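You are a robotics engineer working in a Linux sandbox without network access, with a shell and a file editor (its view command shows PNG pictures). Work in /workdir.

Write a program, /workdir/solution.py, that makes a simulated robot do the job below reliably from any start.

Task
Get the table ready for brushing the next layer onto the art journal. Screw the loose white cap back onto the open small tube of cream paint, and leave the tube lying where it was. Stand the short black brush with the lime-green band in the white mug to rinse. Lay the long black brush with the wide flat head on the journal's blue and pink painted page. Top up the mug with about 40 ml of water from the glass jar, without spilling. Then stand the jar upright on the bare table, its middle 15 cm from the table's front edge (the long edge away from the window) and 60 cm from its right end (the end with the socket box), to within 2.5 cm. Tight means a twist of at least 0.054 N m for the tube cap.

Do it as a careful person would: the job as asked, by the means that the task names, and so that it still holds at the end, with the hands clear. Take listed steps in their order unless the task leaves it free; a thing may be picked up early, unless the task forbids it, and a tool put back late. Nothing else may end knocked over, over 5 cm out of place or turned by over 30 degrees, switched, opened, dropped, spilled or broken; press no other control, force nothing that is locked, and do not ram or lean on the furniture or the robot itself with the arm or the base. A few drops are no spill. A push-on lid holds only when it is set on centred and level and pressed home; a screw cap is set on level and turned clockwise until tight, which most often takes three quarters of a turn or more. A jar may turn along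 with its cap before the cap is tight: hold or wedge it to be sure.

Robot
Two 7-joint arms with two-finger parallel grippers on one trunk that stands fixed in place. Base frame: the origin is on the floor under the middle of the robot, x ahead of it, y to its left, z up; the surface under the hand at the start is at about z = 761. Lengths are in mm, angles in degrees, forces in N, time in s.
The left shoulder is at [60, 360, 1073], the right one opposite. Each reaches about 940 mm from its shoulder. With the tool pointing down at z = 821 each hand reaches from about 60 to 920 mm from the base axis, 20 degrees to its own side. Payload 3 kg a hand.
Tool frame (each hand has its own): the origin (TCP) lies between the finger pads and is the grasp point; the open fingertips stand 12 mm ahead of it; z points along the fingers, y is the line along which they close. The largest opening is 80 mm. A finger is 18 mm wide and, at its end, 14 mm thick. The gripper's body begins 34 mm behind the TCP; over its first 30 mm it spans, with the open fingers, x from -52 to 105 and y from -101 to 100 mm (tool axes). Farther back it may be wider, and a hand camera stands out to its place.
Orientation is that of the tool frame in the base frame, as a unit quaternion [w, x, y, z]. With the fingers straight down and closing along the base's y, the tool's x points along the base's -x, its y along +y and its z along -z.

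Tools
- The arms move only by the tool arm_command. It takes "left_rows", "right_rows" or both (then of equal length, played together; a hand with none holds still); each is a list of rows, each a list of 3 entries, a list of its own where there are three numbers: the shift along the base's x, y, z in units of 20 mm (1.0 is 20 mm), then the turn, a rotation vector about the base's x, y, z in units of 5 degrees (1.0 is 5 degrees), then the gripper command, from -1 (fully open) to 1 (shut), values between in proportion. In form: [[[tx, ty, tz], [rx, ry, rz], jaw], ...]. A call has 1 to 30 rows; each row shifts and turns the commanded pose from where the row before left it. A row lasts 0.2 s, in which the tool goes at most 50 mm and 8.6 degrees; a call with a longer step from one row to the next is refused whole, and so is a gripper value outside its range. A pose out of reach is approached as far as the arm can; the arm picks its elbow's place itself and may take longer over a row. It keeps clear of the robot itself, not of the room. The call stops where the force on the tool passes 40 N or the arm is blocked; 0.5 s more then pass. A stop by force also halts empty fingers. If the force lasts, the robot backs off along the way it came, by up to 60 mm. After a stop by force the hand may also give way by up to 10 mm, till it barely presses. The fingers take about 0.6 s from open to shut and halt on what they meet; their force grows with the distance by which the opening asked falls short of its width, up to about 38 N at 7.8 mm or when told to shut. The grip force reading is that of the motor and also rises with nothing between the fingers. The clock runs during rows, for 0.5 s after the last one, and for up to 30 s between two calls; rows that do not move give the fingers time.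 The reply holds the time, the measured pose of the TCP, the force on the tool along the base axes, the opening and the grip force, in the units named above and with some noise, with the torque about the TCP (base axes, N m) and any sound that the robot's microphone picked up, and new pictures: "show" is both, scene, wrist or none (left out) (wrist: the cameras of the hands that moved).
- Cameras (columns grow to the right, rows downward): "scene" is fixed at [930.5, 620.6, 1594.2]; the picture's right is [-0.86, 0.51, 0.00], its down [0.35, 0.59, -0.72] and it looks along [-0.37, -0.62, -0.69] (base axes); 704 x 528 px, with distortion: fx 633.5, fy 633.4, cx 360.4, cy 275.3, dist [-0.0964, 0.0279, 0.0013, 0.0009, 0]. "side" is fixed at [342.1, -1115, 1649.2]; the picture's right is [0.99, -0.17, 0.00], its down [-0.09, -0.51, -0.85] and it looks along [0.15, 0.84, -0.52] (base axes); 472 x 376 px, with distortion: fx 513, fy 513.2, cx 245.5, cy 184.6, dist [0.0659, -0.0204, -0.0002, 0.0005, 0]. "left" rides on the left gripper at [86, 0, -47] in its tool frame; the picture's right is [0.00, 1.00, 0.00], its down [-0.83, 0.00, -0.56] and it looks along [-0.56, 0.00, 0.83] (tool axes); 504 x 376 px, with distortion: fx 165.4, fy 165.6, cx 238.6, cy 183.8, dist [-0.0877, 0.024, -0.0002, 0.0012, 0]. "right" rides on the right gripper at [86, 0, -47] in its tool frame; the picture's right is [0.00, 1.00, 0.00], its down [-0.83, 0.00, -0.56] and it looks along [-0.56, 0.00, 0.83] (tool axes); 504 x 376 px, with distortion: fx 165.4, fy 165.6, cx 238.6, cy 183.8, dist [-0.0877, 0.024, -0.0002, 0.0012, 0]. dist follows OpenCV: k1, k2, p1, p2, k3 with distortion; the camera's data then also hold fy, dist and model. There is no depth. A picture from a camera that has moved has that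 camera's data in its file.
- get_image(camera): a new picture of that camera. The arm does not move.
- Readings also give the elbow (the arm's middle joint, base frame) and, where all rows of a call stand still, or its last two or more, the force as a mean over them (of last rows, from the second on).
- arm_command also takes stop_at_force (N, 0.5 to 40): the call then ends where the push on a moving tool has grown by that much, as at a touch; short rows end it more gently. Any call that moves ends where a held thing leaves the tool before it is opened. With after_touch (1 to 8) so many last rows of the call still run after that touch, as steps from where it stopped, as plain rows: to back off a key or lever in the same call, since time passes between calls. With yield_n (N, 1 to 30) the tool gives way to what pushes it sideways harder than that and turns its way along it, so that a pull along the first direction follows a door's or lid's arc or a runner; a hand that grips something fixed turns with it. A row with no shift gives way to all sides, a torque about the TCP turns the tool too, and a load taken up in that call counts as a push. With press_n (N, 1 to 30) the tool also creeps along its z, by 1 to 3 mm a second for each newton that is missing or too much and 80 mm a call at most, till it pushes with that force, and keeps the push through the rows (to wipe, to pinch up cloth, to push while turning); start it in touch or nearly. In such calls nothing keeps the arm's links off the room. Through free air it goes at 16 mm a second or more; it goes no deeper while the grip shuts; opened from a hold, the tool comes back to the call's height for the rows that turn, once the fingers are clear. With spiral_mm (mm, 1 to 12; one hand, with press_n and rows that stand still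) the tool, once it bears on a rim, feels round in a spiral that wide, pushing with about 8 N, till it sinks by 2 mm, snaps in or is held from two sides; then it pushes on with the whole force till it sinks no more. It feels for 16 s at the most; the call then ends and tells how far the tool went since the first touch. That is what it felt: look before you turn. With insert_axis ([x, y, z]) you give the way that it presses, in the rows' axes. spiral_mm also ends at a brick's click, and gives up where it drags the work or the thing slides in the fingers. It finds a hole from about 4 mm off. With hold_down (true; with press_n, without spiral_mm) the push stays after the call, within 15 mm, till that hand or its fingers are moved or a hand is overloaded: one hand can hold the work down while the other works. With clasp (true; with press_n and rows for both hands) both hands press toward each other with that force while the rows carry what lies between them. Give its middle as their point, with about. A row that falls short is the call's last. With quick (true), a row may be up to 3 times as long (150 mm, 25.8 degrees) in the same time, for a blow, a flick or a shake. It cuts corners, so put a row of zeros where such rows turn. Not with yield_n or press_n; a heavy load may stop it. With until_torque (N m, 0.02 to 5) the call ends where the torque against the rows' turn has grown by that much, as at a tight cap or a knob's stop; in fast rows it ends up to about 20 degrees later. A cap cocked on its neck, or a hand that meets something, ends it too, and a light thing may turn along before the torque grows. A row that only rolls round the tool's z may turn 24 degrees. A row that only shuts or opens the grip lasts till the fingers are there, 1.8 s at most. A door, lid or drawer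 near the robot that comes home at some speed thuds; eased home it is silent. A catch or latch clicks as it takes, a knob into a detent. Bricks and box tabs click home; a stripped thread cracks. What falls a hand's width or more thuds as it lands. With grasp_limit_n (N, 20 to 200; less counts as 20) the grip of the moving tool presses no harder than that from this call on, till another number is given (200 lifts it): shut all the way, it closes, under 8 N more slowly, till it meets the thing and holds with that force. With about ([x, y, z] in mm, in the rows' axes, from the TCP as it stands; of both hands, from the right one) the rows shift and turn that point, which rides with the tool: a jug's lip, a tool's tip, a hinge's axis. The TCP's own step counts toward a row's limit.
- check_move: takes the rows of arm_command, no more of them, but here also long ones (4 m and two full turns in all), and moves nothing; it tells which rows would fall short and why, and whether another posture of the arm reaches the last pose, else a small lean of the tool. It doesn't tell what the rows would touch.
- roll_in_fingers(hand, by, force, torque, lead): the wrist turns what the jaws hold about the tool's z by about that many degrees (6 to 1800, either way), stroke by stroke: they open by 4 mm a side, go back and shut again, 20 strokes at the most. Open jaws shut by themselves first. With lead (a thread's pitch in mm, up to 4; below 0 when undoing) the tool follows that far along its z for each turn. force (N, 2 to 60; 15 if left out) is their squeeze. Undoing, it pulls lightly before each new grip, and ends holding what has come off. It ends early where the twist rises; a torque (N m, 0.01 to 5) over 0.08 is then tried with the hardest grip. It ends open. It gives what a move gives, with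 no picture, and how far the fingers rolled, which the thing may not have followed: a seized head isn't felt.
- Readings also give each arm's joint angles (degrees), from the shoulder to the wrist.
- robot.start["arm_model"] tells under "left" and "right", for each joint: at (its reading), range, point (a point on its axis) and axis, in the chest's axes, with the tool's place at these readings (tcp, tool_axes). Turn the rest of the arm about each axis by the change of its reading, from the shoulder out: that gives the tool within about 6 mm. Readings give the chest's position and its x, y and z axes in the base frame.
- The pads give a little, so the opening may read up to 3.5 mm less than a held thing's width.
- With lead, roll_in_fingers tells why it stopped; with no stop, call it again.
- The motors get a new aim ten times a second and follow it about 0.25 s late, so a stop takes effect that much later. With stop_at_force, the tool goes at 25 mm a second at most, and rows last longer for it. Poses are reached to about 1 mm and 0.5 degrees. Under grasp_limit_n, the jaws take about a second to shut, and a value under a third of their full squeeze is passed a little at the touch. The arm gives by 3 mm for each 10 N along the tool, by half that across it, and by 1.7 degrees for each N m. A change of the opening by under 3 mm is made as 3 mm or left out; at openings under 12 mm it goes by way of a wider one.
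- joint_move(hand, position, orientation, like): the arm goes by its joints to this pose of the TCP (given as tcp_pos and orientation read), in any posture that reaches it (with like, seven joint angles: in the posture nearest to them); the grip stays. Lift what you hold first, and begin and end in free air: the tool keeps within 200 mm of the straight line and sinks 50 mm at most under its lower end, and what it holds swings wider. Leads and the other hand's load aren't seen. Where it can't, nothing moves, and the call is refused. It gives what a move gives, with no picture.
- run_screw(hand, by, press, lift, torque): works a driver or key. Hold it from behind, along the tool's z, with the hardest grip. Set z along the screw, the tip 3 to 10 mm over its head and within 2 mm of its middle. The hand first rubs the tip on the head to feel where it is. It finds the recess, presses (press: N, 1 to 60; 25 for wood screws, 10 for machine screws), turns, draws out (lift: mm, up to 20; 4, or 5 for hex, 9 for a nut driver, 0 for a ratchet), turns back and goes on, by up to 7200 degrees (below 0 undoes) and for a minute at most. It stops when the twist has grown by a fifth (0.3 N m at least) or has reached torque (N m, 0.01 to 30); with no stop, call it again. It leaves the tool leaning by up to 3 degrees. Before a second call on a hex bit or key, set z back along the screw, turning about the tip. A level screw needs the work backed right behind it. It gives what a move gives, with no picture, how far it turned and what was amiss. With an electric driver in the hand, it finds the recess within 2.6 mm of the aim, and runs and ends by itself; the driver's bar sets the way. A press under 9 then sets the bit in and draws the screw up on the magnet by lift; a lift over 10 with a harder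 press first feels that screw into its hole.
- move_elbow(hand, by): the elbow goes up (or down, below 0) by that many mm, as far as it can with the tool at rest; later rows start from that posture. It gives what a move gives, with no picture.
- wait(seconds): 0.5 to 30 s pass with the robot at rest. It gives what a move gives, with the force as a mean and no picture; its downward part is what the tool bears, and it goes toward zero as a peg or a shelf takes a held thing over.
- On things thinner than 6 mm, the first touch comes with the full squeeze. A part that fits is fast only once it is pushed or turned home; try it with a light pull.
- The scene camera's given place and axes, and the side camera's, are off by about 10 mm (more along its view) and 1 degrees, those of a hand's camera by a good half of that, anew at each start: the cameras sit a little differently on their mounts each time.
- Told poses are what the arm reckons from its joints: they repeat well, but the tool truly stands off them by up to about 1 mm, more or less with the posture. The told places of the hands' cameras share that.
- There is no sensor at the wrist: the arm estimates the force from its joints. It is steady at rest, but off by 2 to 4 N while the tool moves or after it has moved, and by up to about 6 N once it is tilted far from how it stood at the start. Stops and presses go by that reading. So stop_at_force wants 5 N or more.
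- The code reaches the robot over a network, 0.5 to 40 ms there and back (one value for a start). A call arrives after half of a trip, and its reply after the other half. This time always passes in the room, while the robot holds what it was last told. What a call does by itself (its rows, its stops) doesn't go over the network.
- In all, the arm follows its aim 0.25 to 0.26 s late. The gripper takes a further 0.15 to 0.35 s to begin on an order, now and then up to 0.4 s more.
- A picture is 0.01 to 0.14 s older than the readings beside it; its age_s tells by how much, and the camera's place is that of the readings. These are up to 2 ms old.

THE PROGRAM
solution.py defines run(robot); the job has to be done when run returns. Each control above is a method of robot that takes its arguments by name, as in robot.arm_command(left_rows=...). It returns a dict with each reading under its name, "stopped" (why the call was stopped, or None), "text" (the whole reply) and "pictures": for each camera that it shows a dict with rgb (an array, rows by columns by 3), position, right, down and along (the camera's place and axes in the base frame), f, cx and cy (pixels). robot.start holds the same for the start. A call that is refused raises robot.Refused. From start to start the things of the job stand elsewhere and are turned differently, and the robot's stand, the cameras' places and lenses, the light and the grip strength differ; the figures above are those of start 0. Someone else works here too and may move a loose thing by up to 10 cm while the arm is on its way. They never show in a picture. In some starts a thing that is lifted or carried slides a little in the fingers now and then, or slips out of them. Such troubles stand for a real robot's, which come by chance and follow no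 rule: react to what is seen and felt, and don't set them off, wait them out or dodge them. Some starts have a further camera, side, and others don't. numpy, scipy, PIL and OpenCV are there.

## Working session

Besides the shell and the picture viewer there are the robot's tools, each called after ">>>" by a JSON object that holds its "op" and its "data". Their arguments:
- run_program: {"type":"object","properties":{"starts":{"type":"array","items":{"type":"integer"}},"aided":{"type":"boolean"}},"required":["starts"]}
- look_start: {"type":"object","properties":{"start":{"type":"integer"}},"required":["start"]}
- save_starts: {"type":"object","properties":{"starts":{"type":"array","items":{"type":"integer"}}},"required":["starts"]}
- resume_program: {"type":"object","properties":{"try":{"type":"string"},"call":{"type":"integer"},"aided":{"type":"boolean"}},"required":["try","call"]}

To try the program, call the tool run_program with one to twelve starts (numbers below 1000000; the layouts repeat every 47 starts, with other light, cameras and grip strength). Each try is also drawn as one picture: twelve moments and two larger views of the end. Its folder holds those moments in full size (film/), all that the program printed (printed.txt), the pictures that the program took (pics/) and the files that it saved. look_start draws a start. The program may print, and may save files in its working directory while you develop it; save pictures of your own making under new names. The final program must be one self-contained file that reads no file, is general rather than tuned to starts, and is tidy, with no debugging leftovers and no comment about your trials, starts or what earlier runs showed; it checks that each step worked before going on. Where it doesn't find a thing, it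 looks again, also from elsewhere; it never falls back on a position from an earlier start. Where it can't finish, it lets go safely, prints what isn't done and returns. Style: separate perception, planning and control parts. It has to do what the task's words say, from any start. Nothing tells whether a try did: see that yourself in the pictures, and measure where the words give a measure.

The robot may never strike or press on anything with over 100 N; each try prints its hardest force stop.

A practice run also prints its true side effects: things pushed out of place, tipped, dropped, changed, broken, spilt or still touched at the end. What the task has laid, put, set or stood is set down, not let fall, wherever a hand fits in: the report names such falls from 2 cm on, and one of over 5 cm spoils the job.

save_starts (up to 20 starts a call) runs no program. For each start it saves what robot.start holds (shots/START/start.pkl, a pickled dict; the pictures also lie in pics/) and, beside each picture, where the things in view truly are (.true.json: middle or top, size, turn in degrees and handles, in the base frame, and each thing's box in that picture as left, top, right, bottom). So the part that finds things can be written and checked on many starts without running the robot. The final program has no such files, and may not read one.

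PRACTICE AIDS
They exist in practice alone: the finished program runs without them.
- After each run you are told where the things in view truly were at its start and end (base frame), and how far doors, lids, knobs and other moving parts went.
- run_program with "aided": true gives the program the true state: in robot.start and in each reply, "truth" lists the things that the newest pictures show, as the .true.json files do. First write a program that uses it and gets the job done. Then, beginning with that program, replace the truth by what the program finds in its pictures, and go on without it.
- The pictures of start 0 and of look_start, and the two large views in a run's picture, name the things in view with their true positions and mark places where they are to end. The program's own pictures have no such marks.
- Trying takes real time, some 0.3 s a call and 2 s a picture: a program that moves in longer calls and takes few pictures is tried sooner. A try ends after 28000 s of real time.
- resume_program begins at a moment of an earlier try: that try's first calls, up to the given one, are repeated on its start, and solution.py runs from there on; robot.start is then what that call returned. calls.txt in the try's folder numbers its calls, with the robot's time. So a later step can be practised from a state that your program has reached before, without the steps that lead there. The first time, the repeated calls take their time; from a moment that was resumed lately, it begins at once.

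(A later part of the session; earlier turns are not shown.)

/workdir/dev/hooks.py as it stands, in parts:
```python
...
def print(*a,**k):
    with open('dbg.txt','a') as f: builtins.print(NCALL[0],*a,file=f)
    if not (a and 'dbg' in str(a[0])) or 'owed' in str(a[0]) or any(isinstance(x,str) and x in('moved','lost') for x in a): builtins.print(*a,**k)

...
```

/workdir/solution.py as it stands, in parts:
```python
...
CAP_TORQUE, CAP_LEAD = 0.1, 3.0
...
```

View /workdir/runs/068_start172/film.png

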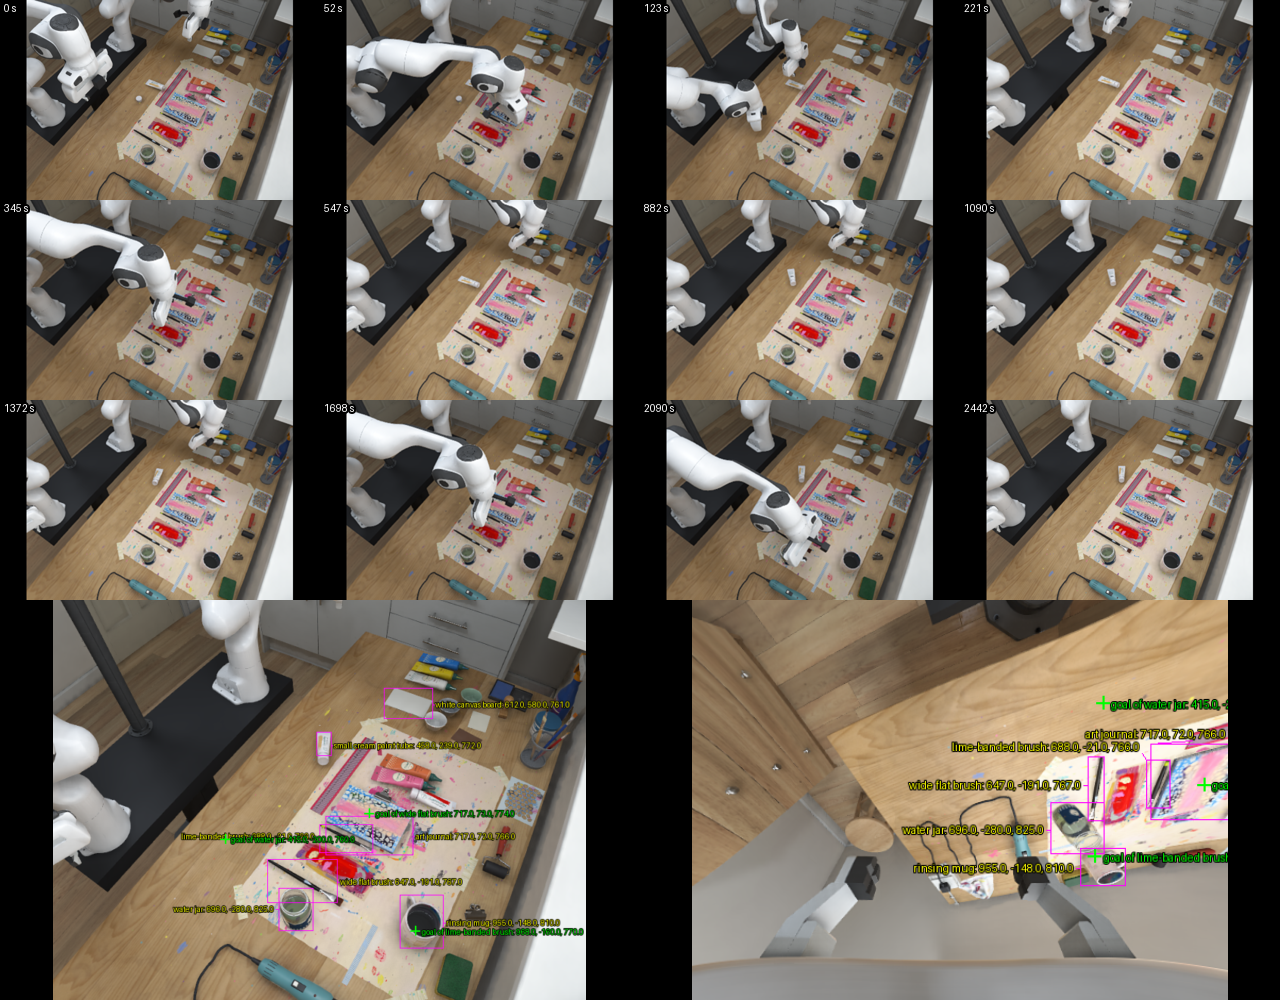

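View /workdir/tmp/ends.png

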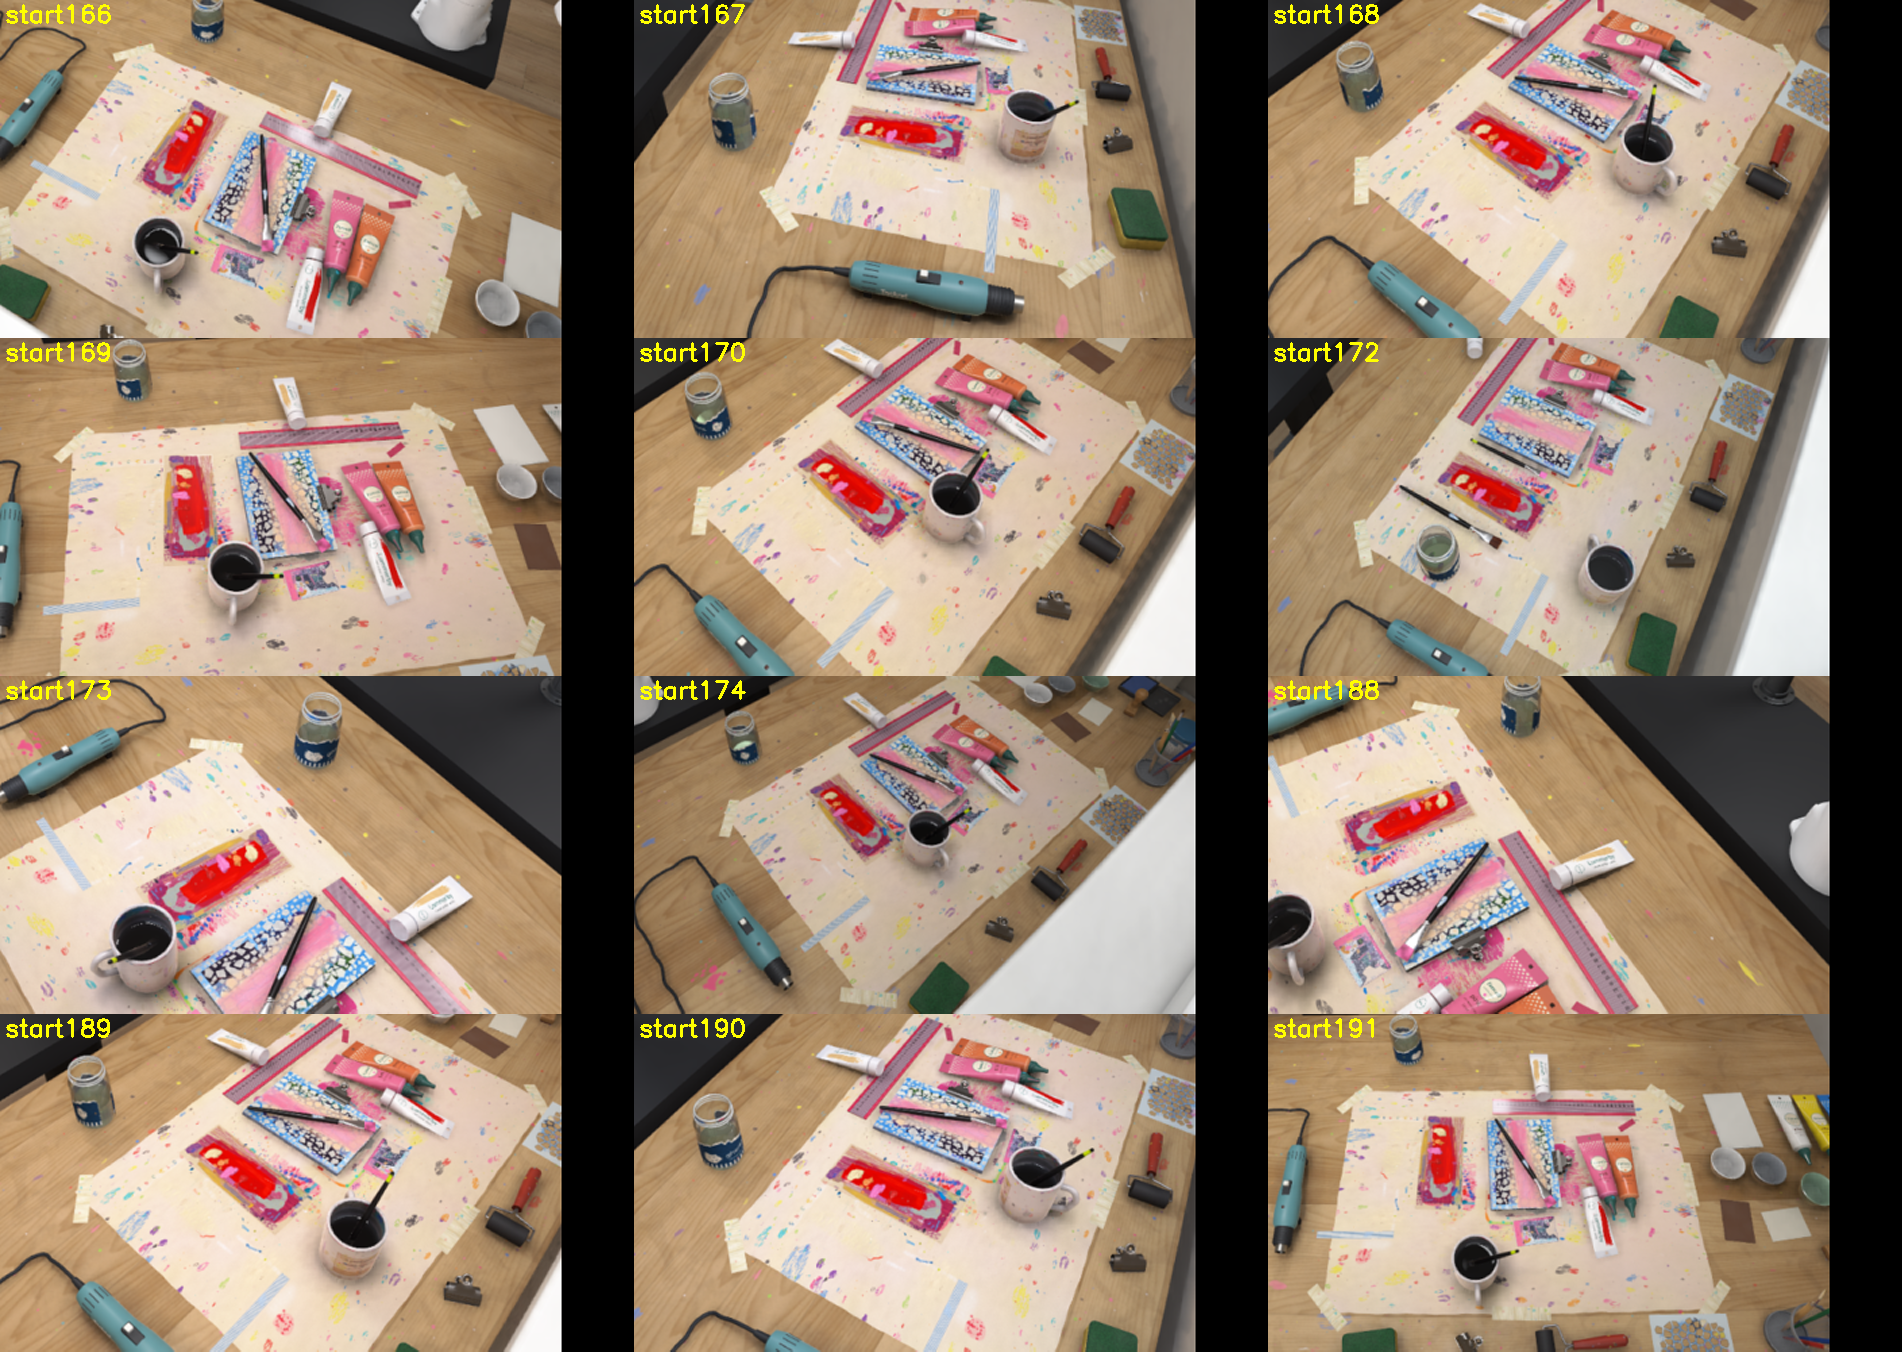

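```bash
cd /workdir; ls runs/068_start172 | head -30; ls runs/068_start172/pics | wc -l; sed -n 80,110p runs/068_start172/calls.txt | cut -c1-260; grep -n "def screw_on" -A75 src/p4_control.py
```

```text
calls.txt
film
film.png
pics
printed.txt
solution.py
648
80 149.0 s arm_command
81 150.0 s wait
82 150.0 s get_image
83 154.0 s arm_command
84 155.0 s wait
85 155.0 s get_image
86 157.4 s arm_command
87 158.4 s wait
88 158.4 s get_image
89 160.2 s arm_command
90 162.8 s arm_command
91 164.3 s arm_command
92 186.8 s roll_in_fingers
93 188.9 s roll_in_fingers
94 190.0 s arm_command
95 192.5 s arm_command
96 194.2 s arm_command
97 197.4 s joint_move
98 204.3 s arm_command
99 205.8 s arm_command
100 208.4 s arm_command
101 211.2 s arm_command
102 212.7 s arm_command
103 214.2 s arm_command
104 215.2 s arm_command
105 216.2 s wait
106 216.2 s get_image
107 219.1 s arm_command
108 221.3 s joint_move
109 222.8 s arm_command
110 223.8 s arm_command
413:    def screw_on(self, turner, holder):
414-        cap, turner.load = turner.load, None
415-        reply = turner.call("roll_in_fingers", hand=turner.side, by=720, force=20, torque=CAP_TORQUE, lead=CAP_LEAD)
416-        if "torque" not in (reply["stopped"] or "") or reply["fingers rolled"] < 250:
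417-            turner.call("roll_in_fingers", hand=turner.side, by=-720, force=20, lead=-CAP_LEAD)
418-            turner.shut()
419-            turner.load = cap
420-            turner.glide(shifted(turner.pose, UP * 30), shift=5.0)
421-            raise Mishap("the cap did not run down its thread")
422-        self.scene.capped = True
423-        turner.open(70)
424-        turner.glide(shifted(turner.pose, UP * 40))
425-        holder.check_load()
426-
427-    def put_cap_down(self, hand):
428-        """Sets the cap on the bare table. The right hand may be over the left one, so only the left waits for room."""
429-        route = plan_cap_return(hand.arm, self.scene, hand.pose, hand.posture)
430-        if route is None:
431-            hand.rise()
432-            hand.swing(overhead(hand.arm, waiting_pose(self.scene), TABLE + TRAVEL_HEIGHT))
433-            raise Mishap("there is no safe way to put the cap down")
434-        if hand.side == "left":
435-            self.make_way_for(hand)
436-        hand.glide(*(route.poses[stage] for stage in ("clear", "over", "near")), shift=25.0, spin=5.0)
437-        hand.feel(route.poses["final"], slow=10)
438-        hand.open(route.opening)
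439-        hand.glide(route.poses["near"])
440-
441-    def shift_tube_home(self):
442-        self.put_tube_home(self.fetch("tube", lambda: plan_tube_shift(self.arms, self.scene, self.tube_home), 30, 46)[0])
443-
444-    def put_tube_home(self, hand):
445-        self.make_way_for(hand)
446-        route = plan_tube_return(hand.arm, self.scene, hand.pose, hand.posture, hand.load.held, self.tube_home)
447-        if route is None:
448-            route = plan_tube_laying(hand.arm, self.scene, hand.load.held, self.tube_home)
449-            self.enter(route, "tube")
450-        hand.glide(*(route.poses[stage] for stage in ("tipped", "turned", "above", "near") if stage in route.poses),
451-                   shift=20.0, spin=5.0)
452-        hand.feel(shifted(route.poses["final"], -UP * 0.5), slow=16)
453-        hand.open(66)
454-        hand.glide(route.poses["near"], shift=20.0)
455-        hand.glide(shifted(route.poses["near"], UP * 60))
456-        self.confirm("tube", self.tube_home, 12, [self.look(hand)])
457-
458-    # ---- the brushes
459-
460-    def fetch_brush(self, name, plan):
461-        """Takes a lying brush. A slanting pinch may only turn it towards the fingers; then it is pinched again."""
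462-        route = plan()
463-        if (route is None or abs(route.notes["skew"]) > 30) and self.rakes_left and plan_raking(self.arms, self.scene, name):
464-            self.rake_in(name)
465-        for _ in range(TRIES):
466-            hand, route, _ = self.close_in(name, plan)
467-            if self.pinch_brush(hand, name, route.notes):
468-                return hand
469-            hand.open(route.opening)
470-            hand.glide(route.poses["near"], route.poses["above"], shift=20.0)
471-            if not route.notes["skew"]:
472-                break
473-            self.sight.follow(name, [self.look(hand)])
474-        raise Mishap(f"the fingers did not get hold of the {name}")
475-
476-    def pinch_brush(self, hand, name, pinch):
477-        """Pinches and lifts a brush. Until the brush has come up, the pinch is noted as a miss.
478-
479-        The corners of the pads hold a thin end only if they get right down; other places are tried first if they do not.
480-        """
481-        (grip,), (held,), (to_journal,) = brush_grip(self.scene, name, pinch["shape"][None])
482-        self.scene.missed_pinches.append((grip[:3, 3], pinch["skew"]))
483-        if self.reach_beside_brush(hand, grip, to_journal) > 0.5 and pinch["by corners"] and not pinch["misses"]:
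484-            return False
485-        height = hand.pose[2, 3]
486-        hand.shut()
487-        if not 2.5 < hand.width < 20 or hand.pose[2, 3] - height > 1.5:
488-            return False
```

```bash
cd /workdir; cmp solution.py tmp/solution_068.py && echo same; grep -n "def cap_tube" -A110 src/p4_control.py; head -c 2500 runs/068_start172/printed.txt
```

```text
same
345:    def cap_tube(self):
346-        scene, turner, holder = self.scene, self.hands["right"], self.hands["left"]
347-        if "edgewise tube" in scene.things:
348-            self.topple_tube()
349-        if scene.capped:
350-            if scene.things["tube"].differs(self.tube_home, 12, 10):
351-                self.shift_tube_home()
352-            return
353-        if "tipped cap" in scene.things:
354-            self.lay_cap_flat()
355-        if scene.cap_upturned:
356-            self.turn_cap_over(turner, holder)
357-        if "cap" not in scene.things or scene.cap_upturned:
358-            raise Mishap("the cap does not lie with its hole down")
359-        if self.tube_home is not None and plan_tube_grip(holder.arm, scene) is None:
360-            self.shift_tube_home()
361-        _, route = self.fetch("cap", lambda: plan_cap_grip(turner.arm, scene), 30, 38)
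362-        turner.glide(route.poses["waiting"], shift=25.0)
363-        _, route = self.fetch("tube", lambda: plan_tube_grip(holder.arm, scene), 30, 46)
364-        turner.check_load()
365-        holder.glide(*(route.poses[stage] for stage in ("turned", "tipped", "shown")), shift=20.0, spin=5.0)
366-        self.set_cap_on_neck(turner, holder)
367-        self.screw_on(turner, holder)
368-        self.put_tube_home(holder)
369-
370-    def topple_tube(self):
371-        hand, route, correction = self.close_in("edgewise tube", lambda: plan_toppling(self.arms, self.scene))
372-        final, drawn, lifted = (correction @ route.poses[stage] for stage in ("final", "drawn", "lifted"))
373-        hand.feel(final, slow=26)
374-        hand.play(eased_steps([hand.pose, shifted(hand.pose, difference(final, drawn)[0])], 1.5, 2.0), press_n=6)
375-        hand.glide(lifted, shift=15.0)
376-        self.survey()
377-        if "tube" not in self.scene.things:
378-            raise Mishap("the tube still rests on its edge")
379-
380-    def lay_cap_flat(self):
381-        hand, route = self.fetch("tipped cap", lambda: plan_cap_laying(self.arms, self.scene), 30, 38)
382-        hand.glide(route.poses["tipped"], spin=4.0)
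383-        hand.feel(shifted(route.poses["laid"], -UP * 3), slow=15)
384-        hand.open(70)
385-        hand.glide(route.poses["away"], shift=15.0)
386-        self.survey()
387-
388-    def turn_cap_over(self, giver, taker):
389-        """Passes an upturned cap from one hand to the other, which puts it down with its hole below."""
390-        _, offer = self.fetch("cap", lambda: plan_cap_offering(self.arms, self.scene), 30, 38)
391-        giver.glide(offer.poses["raised"], offer.poses["offered"], shift=25.0, spin=5.0)
392-        self.pass_on(giver, offer, plan_cap_taking(taker.arm, self.scene, giver.pose))
393-        self.put_cap_down(taker)
394-        self.survey()
395-
396-    def set_cap_on_neck(self, turner, holder):
397-        """Looks at the neck from three sides and lowers the cap onto it."""
398-        guess = carried(holder.pose, NECK_IN_HAND[None])[0]
399-        stops, views = neck_viewpoints(guess), []
400-        turner.glide(shifted(turner.pose, UP * (stops[0, 2, 3] + 25 - turner.pose[2, 3])), shifted(stops[0], UP * 25), shift=30.0)
401-        for stop in stops:
402-            turner.glide(stop)
403-            views.append(self.look(turner))
404-        holder.check_load()
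405-        neck = find_neck(views, guess)
406-        if neck is None:
407-            raise Mishap("the tube's neck cannot be made out")
408-        touching = pose(neck + UP * (CAP_GRIP_HEIGHT - 1.5), CAPPING_AXES)
409-        turner.glide(shifted(touching, UP * 16), shifted(touching, UP * 7), shift=12.0)
410-        turner.feel(shifted(touching, -UP * 12), slow=19)
411-        turner.stay(5, press_n=6)
412-
413-    def screw_on(self, turner, holder):
414-        cap, turner.load = turner.load, None
415-        reply = turner.call("roll_in_fingers", hand=turner.side, by=720, force=20, torque=CAP_TORQUE, lead=CAP_LEAD)
416-        if "torque" not in (reply["stopped"] or "") or reply["fingers rolled"] < 250:
417-            turner.call("roll_in_fingers", hand=turner.side, by=-720, force=20, lead=-CAP_LEAD)
418-            turner.shut()
419-            turner.load = cap
420-            turner.glide(shifted(turner.pose, UP * 30), shift=5.0)
421-            raise Mishap("the cap did not run down its thread")
422-        self.scene.capped = True
423-        turner.open(70)
424-        turner.glide(shifted(turner.pose, UP * 40))
425-        holder.check_load()
426-
427-    def put_cap_down(self, hand):
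428-        """Sets the cap on the bare table. The right hand may be over the left one, so only the left waits for room."""
429-        route = plan_cap_return(hand.arm, self.scene, hand.pose, hand.posture)
430-        if route is None:
431-            hand.rise()
432-            hand.swing(overhead(hand.arm, waiting_pose(self.scene), TABLE + TRAVEL_HEIGHT))
433-            raise Mishap("there is no safe way to put the cap down")
434-        if hand.side == "left":
435-            self.make_way_for(hand)
436-        hand.glide(*(route.poses[stage] for stage in ("clear", "over", "near")), shift=25.0, spin=5.0)
437-        hand.feel(route.poses["final"], slow=10)
438-        hand.open(route.opening)
439-        hand.glide(route.poses["near"])
440-
441-    def shift_tube_home(self):
442-        self.put_tube_home(self.fetch("tube", lambda: plan_tube_shift(self.arms, self.scene, self.tube_home), 30, 46)[0])
443-
444-    def put_tube_home(self, hand):
445-        self.make_way_for(hand)
446-        route = plan_tube_return(hand.arm, self.scene, hand.pose, hand.posture, hand.load.held, self.tube_home)
447-        if route is None:
448-            route = plan_tube_laying(hand.arm, self.scene, hand.load.held, self.tube_home)
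449-            self.enter(route, "tube")
450-        hand.glide(*(route.poses[stage] for stage in ("tipped", "turned", "above", "near") if stage in route.poses),
451-                   shift=20.0, spin=5.0)
452-        hand.feel(shifted(route.poses["final"], -UP * 0.5), slow=16)
453-        hand.open(66)
454-        hand.glide(route.poses["near"], shift=20.0)
455-        hand.glide(shifted(route.poses["near"], UP * 60))
trouble: the cap slipped out of the fingers
trouble: the tube is not where it was put
trouble: not found: cap
trouble: there is no safe way for the tipped cap
trouble: not found: cap
trouble: not found: cap
trouble: not found: cap
trouble: not found: cap
trouble: there is no safe way for the cap
trouble: there is no safe way for the cap
trouble: there is no safe way for the cap
trouble: there is no safe way for the cap
trouble: there is no safe way for the cap
trouble: there is no safe way for the cap
trouble: there is no safe way for the cap
trouble: there is no safe way for the cap
not done: screw the cap onto the tube; stand the short brush in the mug; lay the long brush on the page; top up the mug and stand the jar in its place
```

```bash
cd /workdir; for d in runs/068_* runs/059_* runs/047_*; do awk -v d=$d '/roll_in_fingers/{printf "%s call %s dur %.1f\n", d, $1, $2-p} {p=$2}' $d/calls.txt; done; cat dev/x_topple.py | head -50; cat build.sh; sed -n 1,140p src/p4_control.py
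```

```text
runs/068_start166 call 92 dur 38.4
runs/068_start167 call 92 dur 39.3
runs/068_start168 call 92 dur 38.8
runs/068_start169 call 92 dur 39.1
runs/068_start170 call 92 dur 38.3
runs/068_start172 call 92 dur 22.5
runs/068_start172 call 93 dur 2.1
runs/068_start173 call 92 dur 39.5
runs/068_start174 call 92 dur 50.8
runs/068_start188 call 155 dur 38.8
runs/068_start189 call 92 dur 39.1
runs/068_start190 call 92 dur 39.8
runs/068_start191 call 92 dur 38.1
runs/059_start154 call 92 dur 39.2
runs/059_start155 call 92 dur 40.5
runs/059_start156 call 92 dur 39.8
runs/059_start158 call 303 dur 39.3
runs/059_start159 call 92 dur 40.0
runs/059_start160 call 92 dur 38.7
runs/059_start161 call 92 dur 39.7
runs/059_start162 call 92 dur 51.0
runs/059_start163 call 92 dur 49.4
runs/059_start164 call 92 dur 39.8
runs/059_start165 call 92 dur 39.7
runs/047_start34 call 92 dur 40.1
runs/047_start35 call 92 dur 39.8
runs/047_start36 call 155 dur 39.7
runs/047_start37 call 177 dur 40.3
runs/047_start38 call 92 dur 40.9
runs/047_start39 call 92 dur 38.4
runs/047_start40 call 92 dur 39.7
runs/047_start41 call 92 dur 40.3
runs/047_start42 call 92 dur 37.8
runs/047_start43 call 217 dur 39.1
runs/047_start44 call 92 dur 39.2
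runs/047_start45 call 93 dur 38.2

def _run(robot):
    robot.start.setdefault('arm_model',pickle.load(open('/workdir/shots/0/start.pkl','rb'))['arm_model'])
    job=Job(robot); sc=job.scene
    sc.things={'page':Spot(667,72,1),'edgewise tube':Spot(440.7,79,-79)}; sc.jar_goal=Spot(365,-200)
    def close_in(name,plan):
        route=plan(); hand=job.enter(route,name); hand.open(route.opening); hand.glide(route.poses['above'],route.poses['near']); return hand,route,np.eye(4)
    job.close_in=close_in
    def survey():
        for l in LOG[-4:]: builtins.print(l[1],l[3]['left_tcp_pos'],l[3]['right_tcp_pos'],l[3]['left_ft_force'],l[3]['right_ft_force'],l[3]['stopped'])
        for s in SIDES: builtins.print([(t['centre'],t['yaw'],t['tilt']) for t in robot.get_image(camera=s)['truth'] if 'cream paint tube' in t['name']])
        sc.things['tube']=1
    job.survey=survey
    job.topple_tube()
#!/bin/bash
cd /workdir
PARTS="src/p1_geometry.py src/p2a.py src/p2b.py src/p2c.py src/p2d.py src/p3_planning.py src/p4_control.py"
case $1 in
 dev) cat $PARTS dev/hooks.py $2 > solution.py;;
 final) cat $PARTS > solution.py;;
esac
python -m py_compile solution.py && wc -l solution.py
# ======================================================================================
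# Control
# ======================================================================================

SURVEY_HEIGHT = 245.0
SURVEY = {"left": [(410, 250, 0, -20, 0), (560, 110, -45, -12, 0), (650, 350, -20, -12, 0), (740, 110, 35, -10, 0),
                   (800, 200, 20, 25, 180)],
          "right": [(400, -190, 0, -22, 0), (400, -450, -80, -10, 0), (640, -330, -20, -12, 0), (570, -70, 45, -12, 0),
                    (760, -90, 70, -5, 0), (800, -260, 0, 25, 180)]}
SECOND_SURVEY = {"left": [(380, 420, -30, -15, 0), (400, 60, -20, -25, 0), (620, 230, 40, -20, 0), (760, 300, -40, 0, 0),
                          (790, 50, -15, 20, 180)],
                 "right": [(380, -330, 30, -15, 0), (520, -520, -20, -20, 0), (560, -200, -30, -20, 0), (740, -420, 40, 0, 0),
                           (800, -130, 15, 20, 180)]}
ATTEMPTS, TRIES = 16, 5
GENTLE_GRIP, FULL_GRIP = 20, 200
POUR_TOLERANCE, LEAST_POUR = 5.0, 11.0
FLAT_WITHIN = 11.0


class Mishap(Exception):
    """Something went otherwise than planned; the step may be tried again."""


class Refusal(Mishap):
    """The robot did not accept a call, and nothing has moved."""


@dataclass
class Load:
    """What a hand holds: its width, where it sits in the hand, how it looked there and whether it has slid far."""
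    name: str
    width: float
    held: np.ndarray = None
    first_view: View = None
    slid: bool = False


class Hand:
    """One arm with its gripper and camera."""

    def __init__(self, robot, readings, side):
        self.robot, self.readings, self.side = robot, readings, side
        chest = pose(readings["chest position"], np.transpose(readings["chest axes"]))
        self.arm = Arm(readings["arm_model"][side], chest, side)
        self.jaw = -1.0
        self.load = None
        self.parked = False

    def reading(self, name):
        return np.asarray(self.readings[f"{self.side}_{name}"], float)

    @property
    def pose(self):
        return pose(self.reading("tcp_pos"), Rotation.from_quat(np.roll(self.reading("orientation"), -1)).as_matrix())

    @property
    def posture(self):
        return np.radians(self.reading("joint angles"))

    @property
    def width(self):
        return float(self.reading("grip_width"))

    def call(self, control, **arguments):
        try:
            reply = getattr(self.robot, control)(**arguments)
        except self.robot.Refused as refusal:
            raise Refusal(f"{control} was refused: {refusal}") from refusal
        self.readings.update(reply)
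        if "left the tool" in (reply.get("stopped") or ""):
            self.readings.update(self.robot.wait(seconds=1.5))
            self.check_load()
            raise Mishap(reply["stopped"])
        self.check_load()
        return reply

    def check_load(self):
        """Notices a load that has left the fingers, or that they have caught again where it is narrower."""
        load = self.load
        if load and self.width < 0.6 * load.width - 1:
            self.load = None
            raise Mishap(f"the {load.name} slipped out of the fingers")
        if load and self.width < load.width - 6:
            self.load = replace(load, width=self.width, slid=True)
            raise Mishap(f"the {load.name} slid in the fingers")

    def command(self, rows, **options):
        return self.call("arm_command", **{f"{self.side}_rows": rows}, **options)["stopped"]

    def stay(self, count, **options):
        return self.command([[[0, 0, 0], [0, 0, 0], self.jaw]] * count, **options)

    def rows_through(self, poses):
        poses = np.array([self.pose, *poses])
        return [[(shift / 20).tolist(), (spin / 5).tolist(), self.jaw] for shift, spin in zip(*difference(poses[:-1], poses[1:]))]

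    def can_play(self, poses):
        return "every row is in reach" in self.call("check_move", **{f"{self.side}_rows": self.rows_through(poses)})["text"]

    def play(self, poses, **options):
        """Goes through the poses, one in each row; gives the reason if it was stopped."""
        self.parked, rows = False, self.rows_through(poses)
        for first in range(0, len(rows), 30):
            stopped = self.command(rows[first:first + 30], **options)
            if stopped:
                return stopped
        return None

    def glide(self, *goals, shift=45.0, spin=8.0):
        """Goes along straight lines through the goals, by at most this shift and spin in a row."""
        stopped = self.play(eased_steps([self.pose, *goals], shift, spin))
        miss, twist = map(np.linalg.norm, difference(self.pose, goals[-1]))
        if stopped or miss > 12 or twist > 5:
            raise Mishap(stopped or f"the {self.side} hand fell short of its goal")

    def feel(self, goal, slow, force=6.0):
        """Goes to the goal, slowly for the last part, and stops at a touch. Gives the distance that was left."""
        shift = difference(self.pose, goal)[0]
        stages = [(shifted(goal, -unit(shift) * slow), 5.0)] if np.linalg.norm(shift) > slow + 3 else []
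        for stage, step in stages + [(goal, 1.5)]:
            if self.play(eased_steps([self.pose, stage], step, 2.0), stop_at_force=force):
                break
        return float(difference(self.pose, goal)[0] @ unit(shift))

    def move_joints(self, goal, posture):
        self.parked = False
        stopped = self.call("joint_move", hand=self.side, position=goal[:3, 3].tolist(), like=np.degrees(posture).tolist(),
                            orientation=np.roll(Rotation.from_matrix(goal[:3, :3]).as_quat(), 1).tolist())["stopped"]
        if stopped:
            raise Mishap(stopped)

    def swing(self, goal, posture=None):
        """Goes by the joints to a pose at travel height; where there is no direct way, by a detour."""
        posture = self.arm.postures(goal[None])[0][0] if posture is None else posture
        try:
            self.move_joints(goal, posture)
        except Refusal:
            stops = detour(self.posture, posture)
            for stop, its_posture in zip(self.arm.forward(stops)[0], stops):
                self.move_joints(stop, its_posture)
```

```bash
cd /workdir; ls runs/068_start172/pics | grep png | sed -n 1,50p | tr '\n' ' '; cat tmp/mont.py
```

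```text
000_left.png 000_right.png 000_scene.png 000_side.png 007_left.png 011_left.png 014_left.png 018_left.png 024_left.png 033_right.png 036_right.png 040_right.png 043_right.png 047_right.png 053_right.png 060_right.png 064_right.png 067_right.png 080_left.png 084_left.png 087_left.png 1005_right.png 1008_right.png 1011_right.png 1014_right.png 1019_right.png 101_right.png 1027_left.png 1030_left.png 1033_left.png 1036_left.png 1041_left.png 1048_right.png 104_right.png 1051_right.png 1054_right.png 1057_right.png 1060_right.png 1065_right.png 1072_left.png 1075_left.png 1079_left.png 1082_left.png 1087_left.png 108_right.png 1094_right.png 1097_right.png 1100_right.png 1103_right.png 1108_right.png import cv2,numpy as np,sys
out=sys.argv[1]; ims=[]; d=None
for n in sys.argv[2:]:
    if n.startswith('runs/'): d=n; continue
    im=cv2.imread(f'{d}/pics/{n}.png'); cv2.putText(im,d.split('start')[-1]+' '+n,(5,22),0,0.7,(0,255,255),2); ims.append(im)
while len(ims)%3: ims.append(ims[0]*0)
cv2.imwrite(out,np.vstack([np.hstack(ims[i:i+3]) for i in range(0,len(ims),3)]))
```

```bash
cd /workdir; grep -n "CAP_TORQUE\|CAP_LEAD\|CAP_GRIP_HEIGHT" src/*.py; cat > tmp/probe1.py <<'EOF'
def run(robot):
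    print("start", robot.start["right_tcp_pos"], robot.start["right_grip_width"], robot.start["left_tcp_pos"], robot.start["left_grip_width"])
    for k in range(2):
        r = robot.roll_in_fingers(hand="right", by=720, force=20, torque=CAP_TORQUE, lead=CAP_LEAD)
        print(k, r["stopped"], r["fingers rolled"], r["right_tcp_pos"], r["right_grip_width"], r["t"])
        print(r["text"][:900])
        p = robot.get_image(camera="right")
        print([t for t in p.get("truth", []) if "cap" in t["name"] or "cream" in t["name"]])
        robot.get_image(camera="left")
EOF
(grep -h "^CAP_TORQUE\|^CAP_LEAD\|^CAP_.*CAP_TORQUE" src/*.py; cat tmp/probe1.py) > solution.py; head -5 solution.py; python tmp/mont.py tmp/m.png runs/068_start172 101_right 104_right 108_right 080_left 084_left 087_left; ls runs/068_start172/pics | grep png | sort -n | sed -n 20,34p | tr '\n' ' '
```

```text
src/p1_geometry.py:24:CAP_TORQUE, CAP_LEAD = 0.1, 3.0
src/p3_planning.py:7:CAP_GRIP_HEIGHT, TUBE_GRIP_HEIGHT, TUBE_GRIP_AHEAD = 13.5, 14.5, 18.0
src/p3_planning.py:371:    grips = pose(scene.things["cap"].point(TABLE + CAP_GRIP_HEIGHT), tool_axes(yaw))
src/p3_planning.py:382:    finals = pose((waiting_pose(scene)[:3, 3] + aside[:, None] * Y_AXIS) * [1, 1, 0] + UP * (TABLE + CAP_GRIP_HEIGHT), tool_axes(yaw))
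src/p3_planning.py:403:    grips = pose(scene.things["cap"].point(TABLE + CAP_GRIP_HEIGHT), tool_axes(yaw))
src/p3_planning.py:406:        "lifted": shifted(grips, UP * 45), "raised": shifted(grips, UP * (height[:, None] - CAP_GRIP_HEIGHT)),
src/p3_planning.py:416:    finals = offered @ pose(UP * (2 * CAP_GRIP_HEIGHT - CAP_HEIGHT), turn(UP, [90.0, -90]) @ TOOL_DOWN)
src/p4_control.py:408:        touching = pose(neck + UP * (CAP_GRIP_HEIGHT - 1.5), CAPPING_AXES)
src/p4_control.py:415:        reply = turner.call("roll_in_fingers", hand=turner.side, by=720, force=20, torque=CAP_TORQUE, lead=CAP_LEAD)
src/p4_control.py:417:            turner.call("roll_in_fingers", hand=turner.side, by=-720, force=20, lead=-CAP_LEAD)
CAP_TORQUE, CAP_LEAD = 0.1, 3.0
def run(robot):
    print("start", robot.start["right_tcp_pos"], robot.start["right_grip_width"], robot.start["left_tcp_pos"], robot.start["left_grip_width"])
    for k in range(2):
        r = robot.roll_in_fingers(hand="right", by=720, force=20, torque=CAP_TORQUE, lead=CAP_LEAD)
084_left.png 087_left.png 101_right.png 104_right.png 108_right.png 129_left.png 136_left.png 139_left.png 142_left.png 146_left.png 151_left.png 159_right.png 162_right.png 166_right.png 169_right.png 
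```

>>> {"op": "resume_program", "data": {"try": "068_start172", "call": 91, "aided": true}}

```text
start 172: the program ran to its end; ended at 189 s after 6 calls; force stops 0; side effects: cream tube was pushed out of place; cream tube/cap is still touched; picture: runs/069_start172/film.png
truly, at the start (base frame, mm): small cream paint tube middle [480.0, 130.0, 772.0], turned -90.0 degrees; lime-banded brush middle [688.0, -21.0, 766.0], turned 1.0 degrees; rinsing mug middle [955.0, -148.0, 810.0], turned 47.0 degrees; wide flat brush middle [647.0, -191.0, 767.0], turned 0.0 degrees; art journal middle [717.0, 72.0, 766.0], turned -89.0 degrees; water jar middle [696.0, -280.0, 825.0], turned 158.0 degrees; table front top [395.0, 50.0, 760.0], turned -90.0 degrees; clip lever middle [720.0, 151.0, 777.0], turned to -1.5 degrees (shut -31.0, open 30.0); large pink paint tube middle [732.0, 237.0, 774.0], turned -82.0 degrees; large peach paint tube middle [736.0, 290.0, 774.0], turned -90.0 degrees; bulldog clip middle [719.0, 160.0, 769.0], turned -89.0 degrees; pink grid ruler middle [574.0, 179.0, 762.0], turned -91.0 degrees; tube cap middle [793.0, 208.0, 779.0], turned 100.0 degrees; ribbon offcut middle [623.0, 321.0, 762.0], its own corners [[605.0, 338.0, 762.0], [629.0, 299.0, 762.0], [641.0, 304.0, 762.0], [618.0, 343.0, 762.0]], 100% lying open; nozzle cap middle [824.0, 250.0, 783.0], turned -82.0 degrees; nozzle cap middle [830.0, 290.0, 783.0], turned -90.0 degrees
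truly, at the end (base frame, mm): small cream paint tube middle [482.0, 54.0, 835.0], turned -179.0 degrees; lime-banded brush middle [688.0, -21.0, 766.0], turned 1.0 degrees; rinsing mug middle [955.0, -148.0, 810.0], turned 47.0 degrees; wide flat brush middle [647.0, -191.0, 767.0], turned 0.0 degrees; art journal middle [717.0, 72.0, 766.0], turned -89.0 degrees; water jar middle [696.0, -280.0, 825.0], turned 158.0 degrees; table front top [395.0, 50.0, 760.0], turned -90.0 degrees; tube cap middle [482.0, 51.0, 904.0], turned -145.0 degrees; pink grid ruler middle [574.0, 179.0, 762.0], turned -91.0 degrees; painted page middle [717.0, 72.0, 771.0], turned to -0.0 degrees (shut 0.0, open 180.0); cream paint dab middle [639.0, -112.0, 765.0], slid to -0.0 (shut 0.0, open 1.0); clip lever middle [720.0, 151.0, 777.0], turned to -1.5 degrees (shut -31.0, open 30.0); bulldog clip middle [719.0, 160.0, 769.0], turned -89.0 degrees; peach paint dab middle [665.0, -118.0, 765.0], slid to -0.0 (shut 0.0, open 1.0); pink paint dab middle [686.0, -121.0, 765.0], slid to -0.0 (shut 0.0, open 1.0); paint palette middle [709.0, -106.0, 762.0], turned -92.0 degrees
truly, parts that move: clip lever turns from -31 (shut) to 30 (open) degrees: -1.5 at the start, -1.5 to -1.5 on the way, -1.5 at the end; painted page turns from 0 (shut) to 180 (open) degrees: -0 at the start, -0 to -0 on the way, -0 at the end; cream paint dab slides from 0 (shut) to 1 (open) mm: -0 at the start, -0 to -0 on the way, -0 at the end; lime-banded brush bristles turns from -45 (shut) to 45 (open) degrees: 0.1 at the start, 0.1 to 0.1 on the way, 0.1 at the end; peach paint dab slides from 0 (shut) to 1 (open) mm: -0 at the start, -0 to -0 on the way, -0 at the end; pink paint dab slides from 0 (shut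) to 1 (open) mm: -0 at the start, -0 to -0 on the way, -0 at the end; red paint dab slides from 0 (shut) to 1 (open) mm: -0 at the start, -0 to -0 on the way, -0 at the end; wide flat brush bristles turns from -45 (shut) to 45 (open) degrees: 0.1 at the start, 0.1 to 0.1 on the way, 0.1 at the end

left_wrist_torque: [0.22, 0.35, 0.02]
left_grip_width: 35.1
left_grip_force: 16.5
left_joint angles: [-34.5, 34.7, 48.1, 137.1, 90.3, 63.9, -164.2]
left_elbow: [280.0, 437.0, 1301.9]
right_tcp_pos: [482.8, 58.8, 964.3]
right_orientation: [0.0, 0.94, -0.342, 0.002]
right_ft_force: [1.3, -0.4, 0.1]
right_mean force: [1.3, -0.51, 0.12]
right_wrist_torque: [-0.03, 0.26, 0.0]
right_grip_width: 0.0
right_grip_force: 18.6
right_joint angles: [-19.3, 39.4, 72.5, 112.8, -43.8, 61.5, -67.0]
right_elbow: [293.1, -358.0, 1301.0]
chest position: [0.2, -0.1, 1073.1]
chest axes: [[1.0, 0.0, 0.0], [0.0, 1.0, 0.0], [0.0, 0.0, 1.0]]
fingers rolled: 140.0
strokes: 2
stopped: the grip shut on nothing
[{'name': 'small cream paint tube', 'centre': [482.0, 54.0, 835.0], 'size': [46.0, 35.0, 132.0], 'yaw': -179.0, 'tilt': 3, 'foot_top_z': [768.0, 902.0]}, {'name': 'tube cap', 'centre': [482.0, 51.0, 904.0], 'size': [36.0, 36.0, 19.0], 'yaw': -145.0, 'tilt': 3, 'foot_top_z': [893.0, 915.0]}, {'name': 'cream paint dab', 'centre': [639.0, -112.0, 765.0], 'moves': 'slides', 'axis': [0.0, 0.0, -1.0], 'now': -0.0, 'shut_open': [0.0, 1.0]}]
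1 the jaws are shut, and hold nothing 0.0 [482.8, 58.8, 964.3] 0.0 188.9
t: 188.9
left_tcp_pos: [481.3, 60.3, 910.2]
left_orientation: [0.503, 0.5, 0.499, -0.498]
left_ft_force: [1.4, -2.2, 1.9]
left_mean force: [1.38, -2.21, 1.84]
left_wrist_torque: [0.22, 0.36, 0.02]
left_grip_width: 35.1
left_grip_force: 16.6
left_joint angles: [-34.5, 34.7, 48.1, 137.1, 90.3, 63.9, -164.2]
left_elbow: [280.0, 437.0, 1301.9]
right_tcp_pos: [482.8, 58.8, 964.3]
right_orientation: [0.0, 0.94, -0.342, 0.002]
right_ft_force: [1.2, -0.5, 0.3]
right_mean force: [1.29, -0.52, 0.11]
right_wrist_torque: [-0.02, 0.26, 0.01]
right_grip_width: 0.0
right_grip_force: 19.2
right_joint angles: [-19.3, 39.4, 72.5, 112.8, -43.8, 61.5, -67.0]
right_elbow: [293.1, -358.0, 1301.0]
chest position: [0.2, -0.1, 1073.1]
chest axes: [[1.0, 0.0, 0.0], [0.0, 1.0, 0.0], [0.0, 0.0, 1.0]]
fingers rolled: 0.0
strokes: 0
stopped: the jaws are shut, and hold nothing
[{'name': 'small cream paint tube', 'centre': [482.0, 54.0, 835.0], 'size': [46.0, 35.0, 132.0], 'yaw': -179.0, 'tilt': 3, 'foot_top_z': [768.0, 902.0]}, {'name': 'tube cap', 'centre': [482.0, 51.0, 904.0], 'size': [36.0, 36.0, 19.0], 'yaw': -145.0, 'tilt': 3, 'foot_top_z': [893.0, 915.0]}, {'name': 'cream paint dab', 'centre': [639.0, -112.0, 765.0], 'moves': 'slides', 'axis': [0.0, 0.0, -1.0], 'now': -0.0, 'shut_open': [0.0, 1.0]}]
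```

```bash
cd /workdir; cp tmp/solution_068.py solution.py
```

```text
(no output)
```

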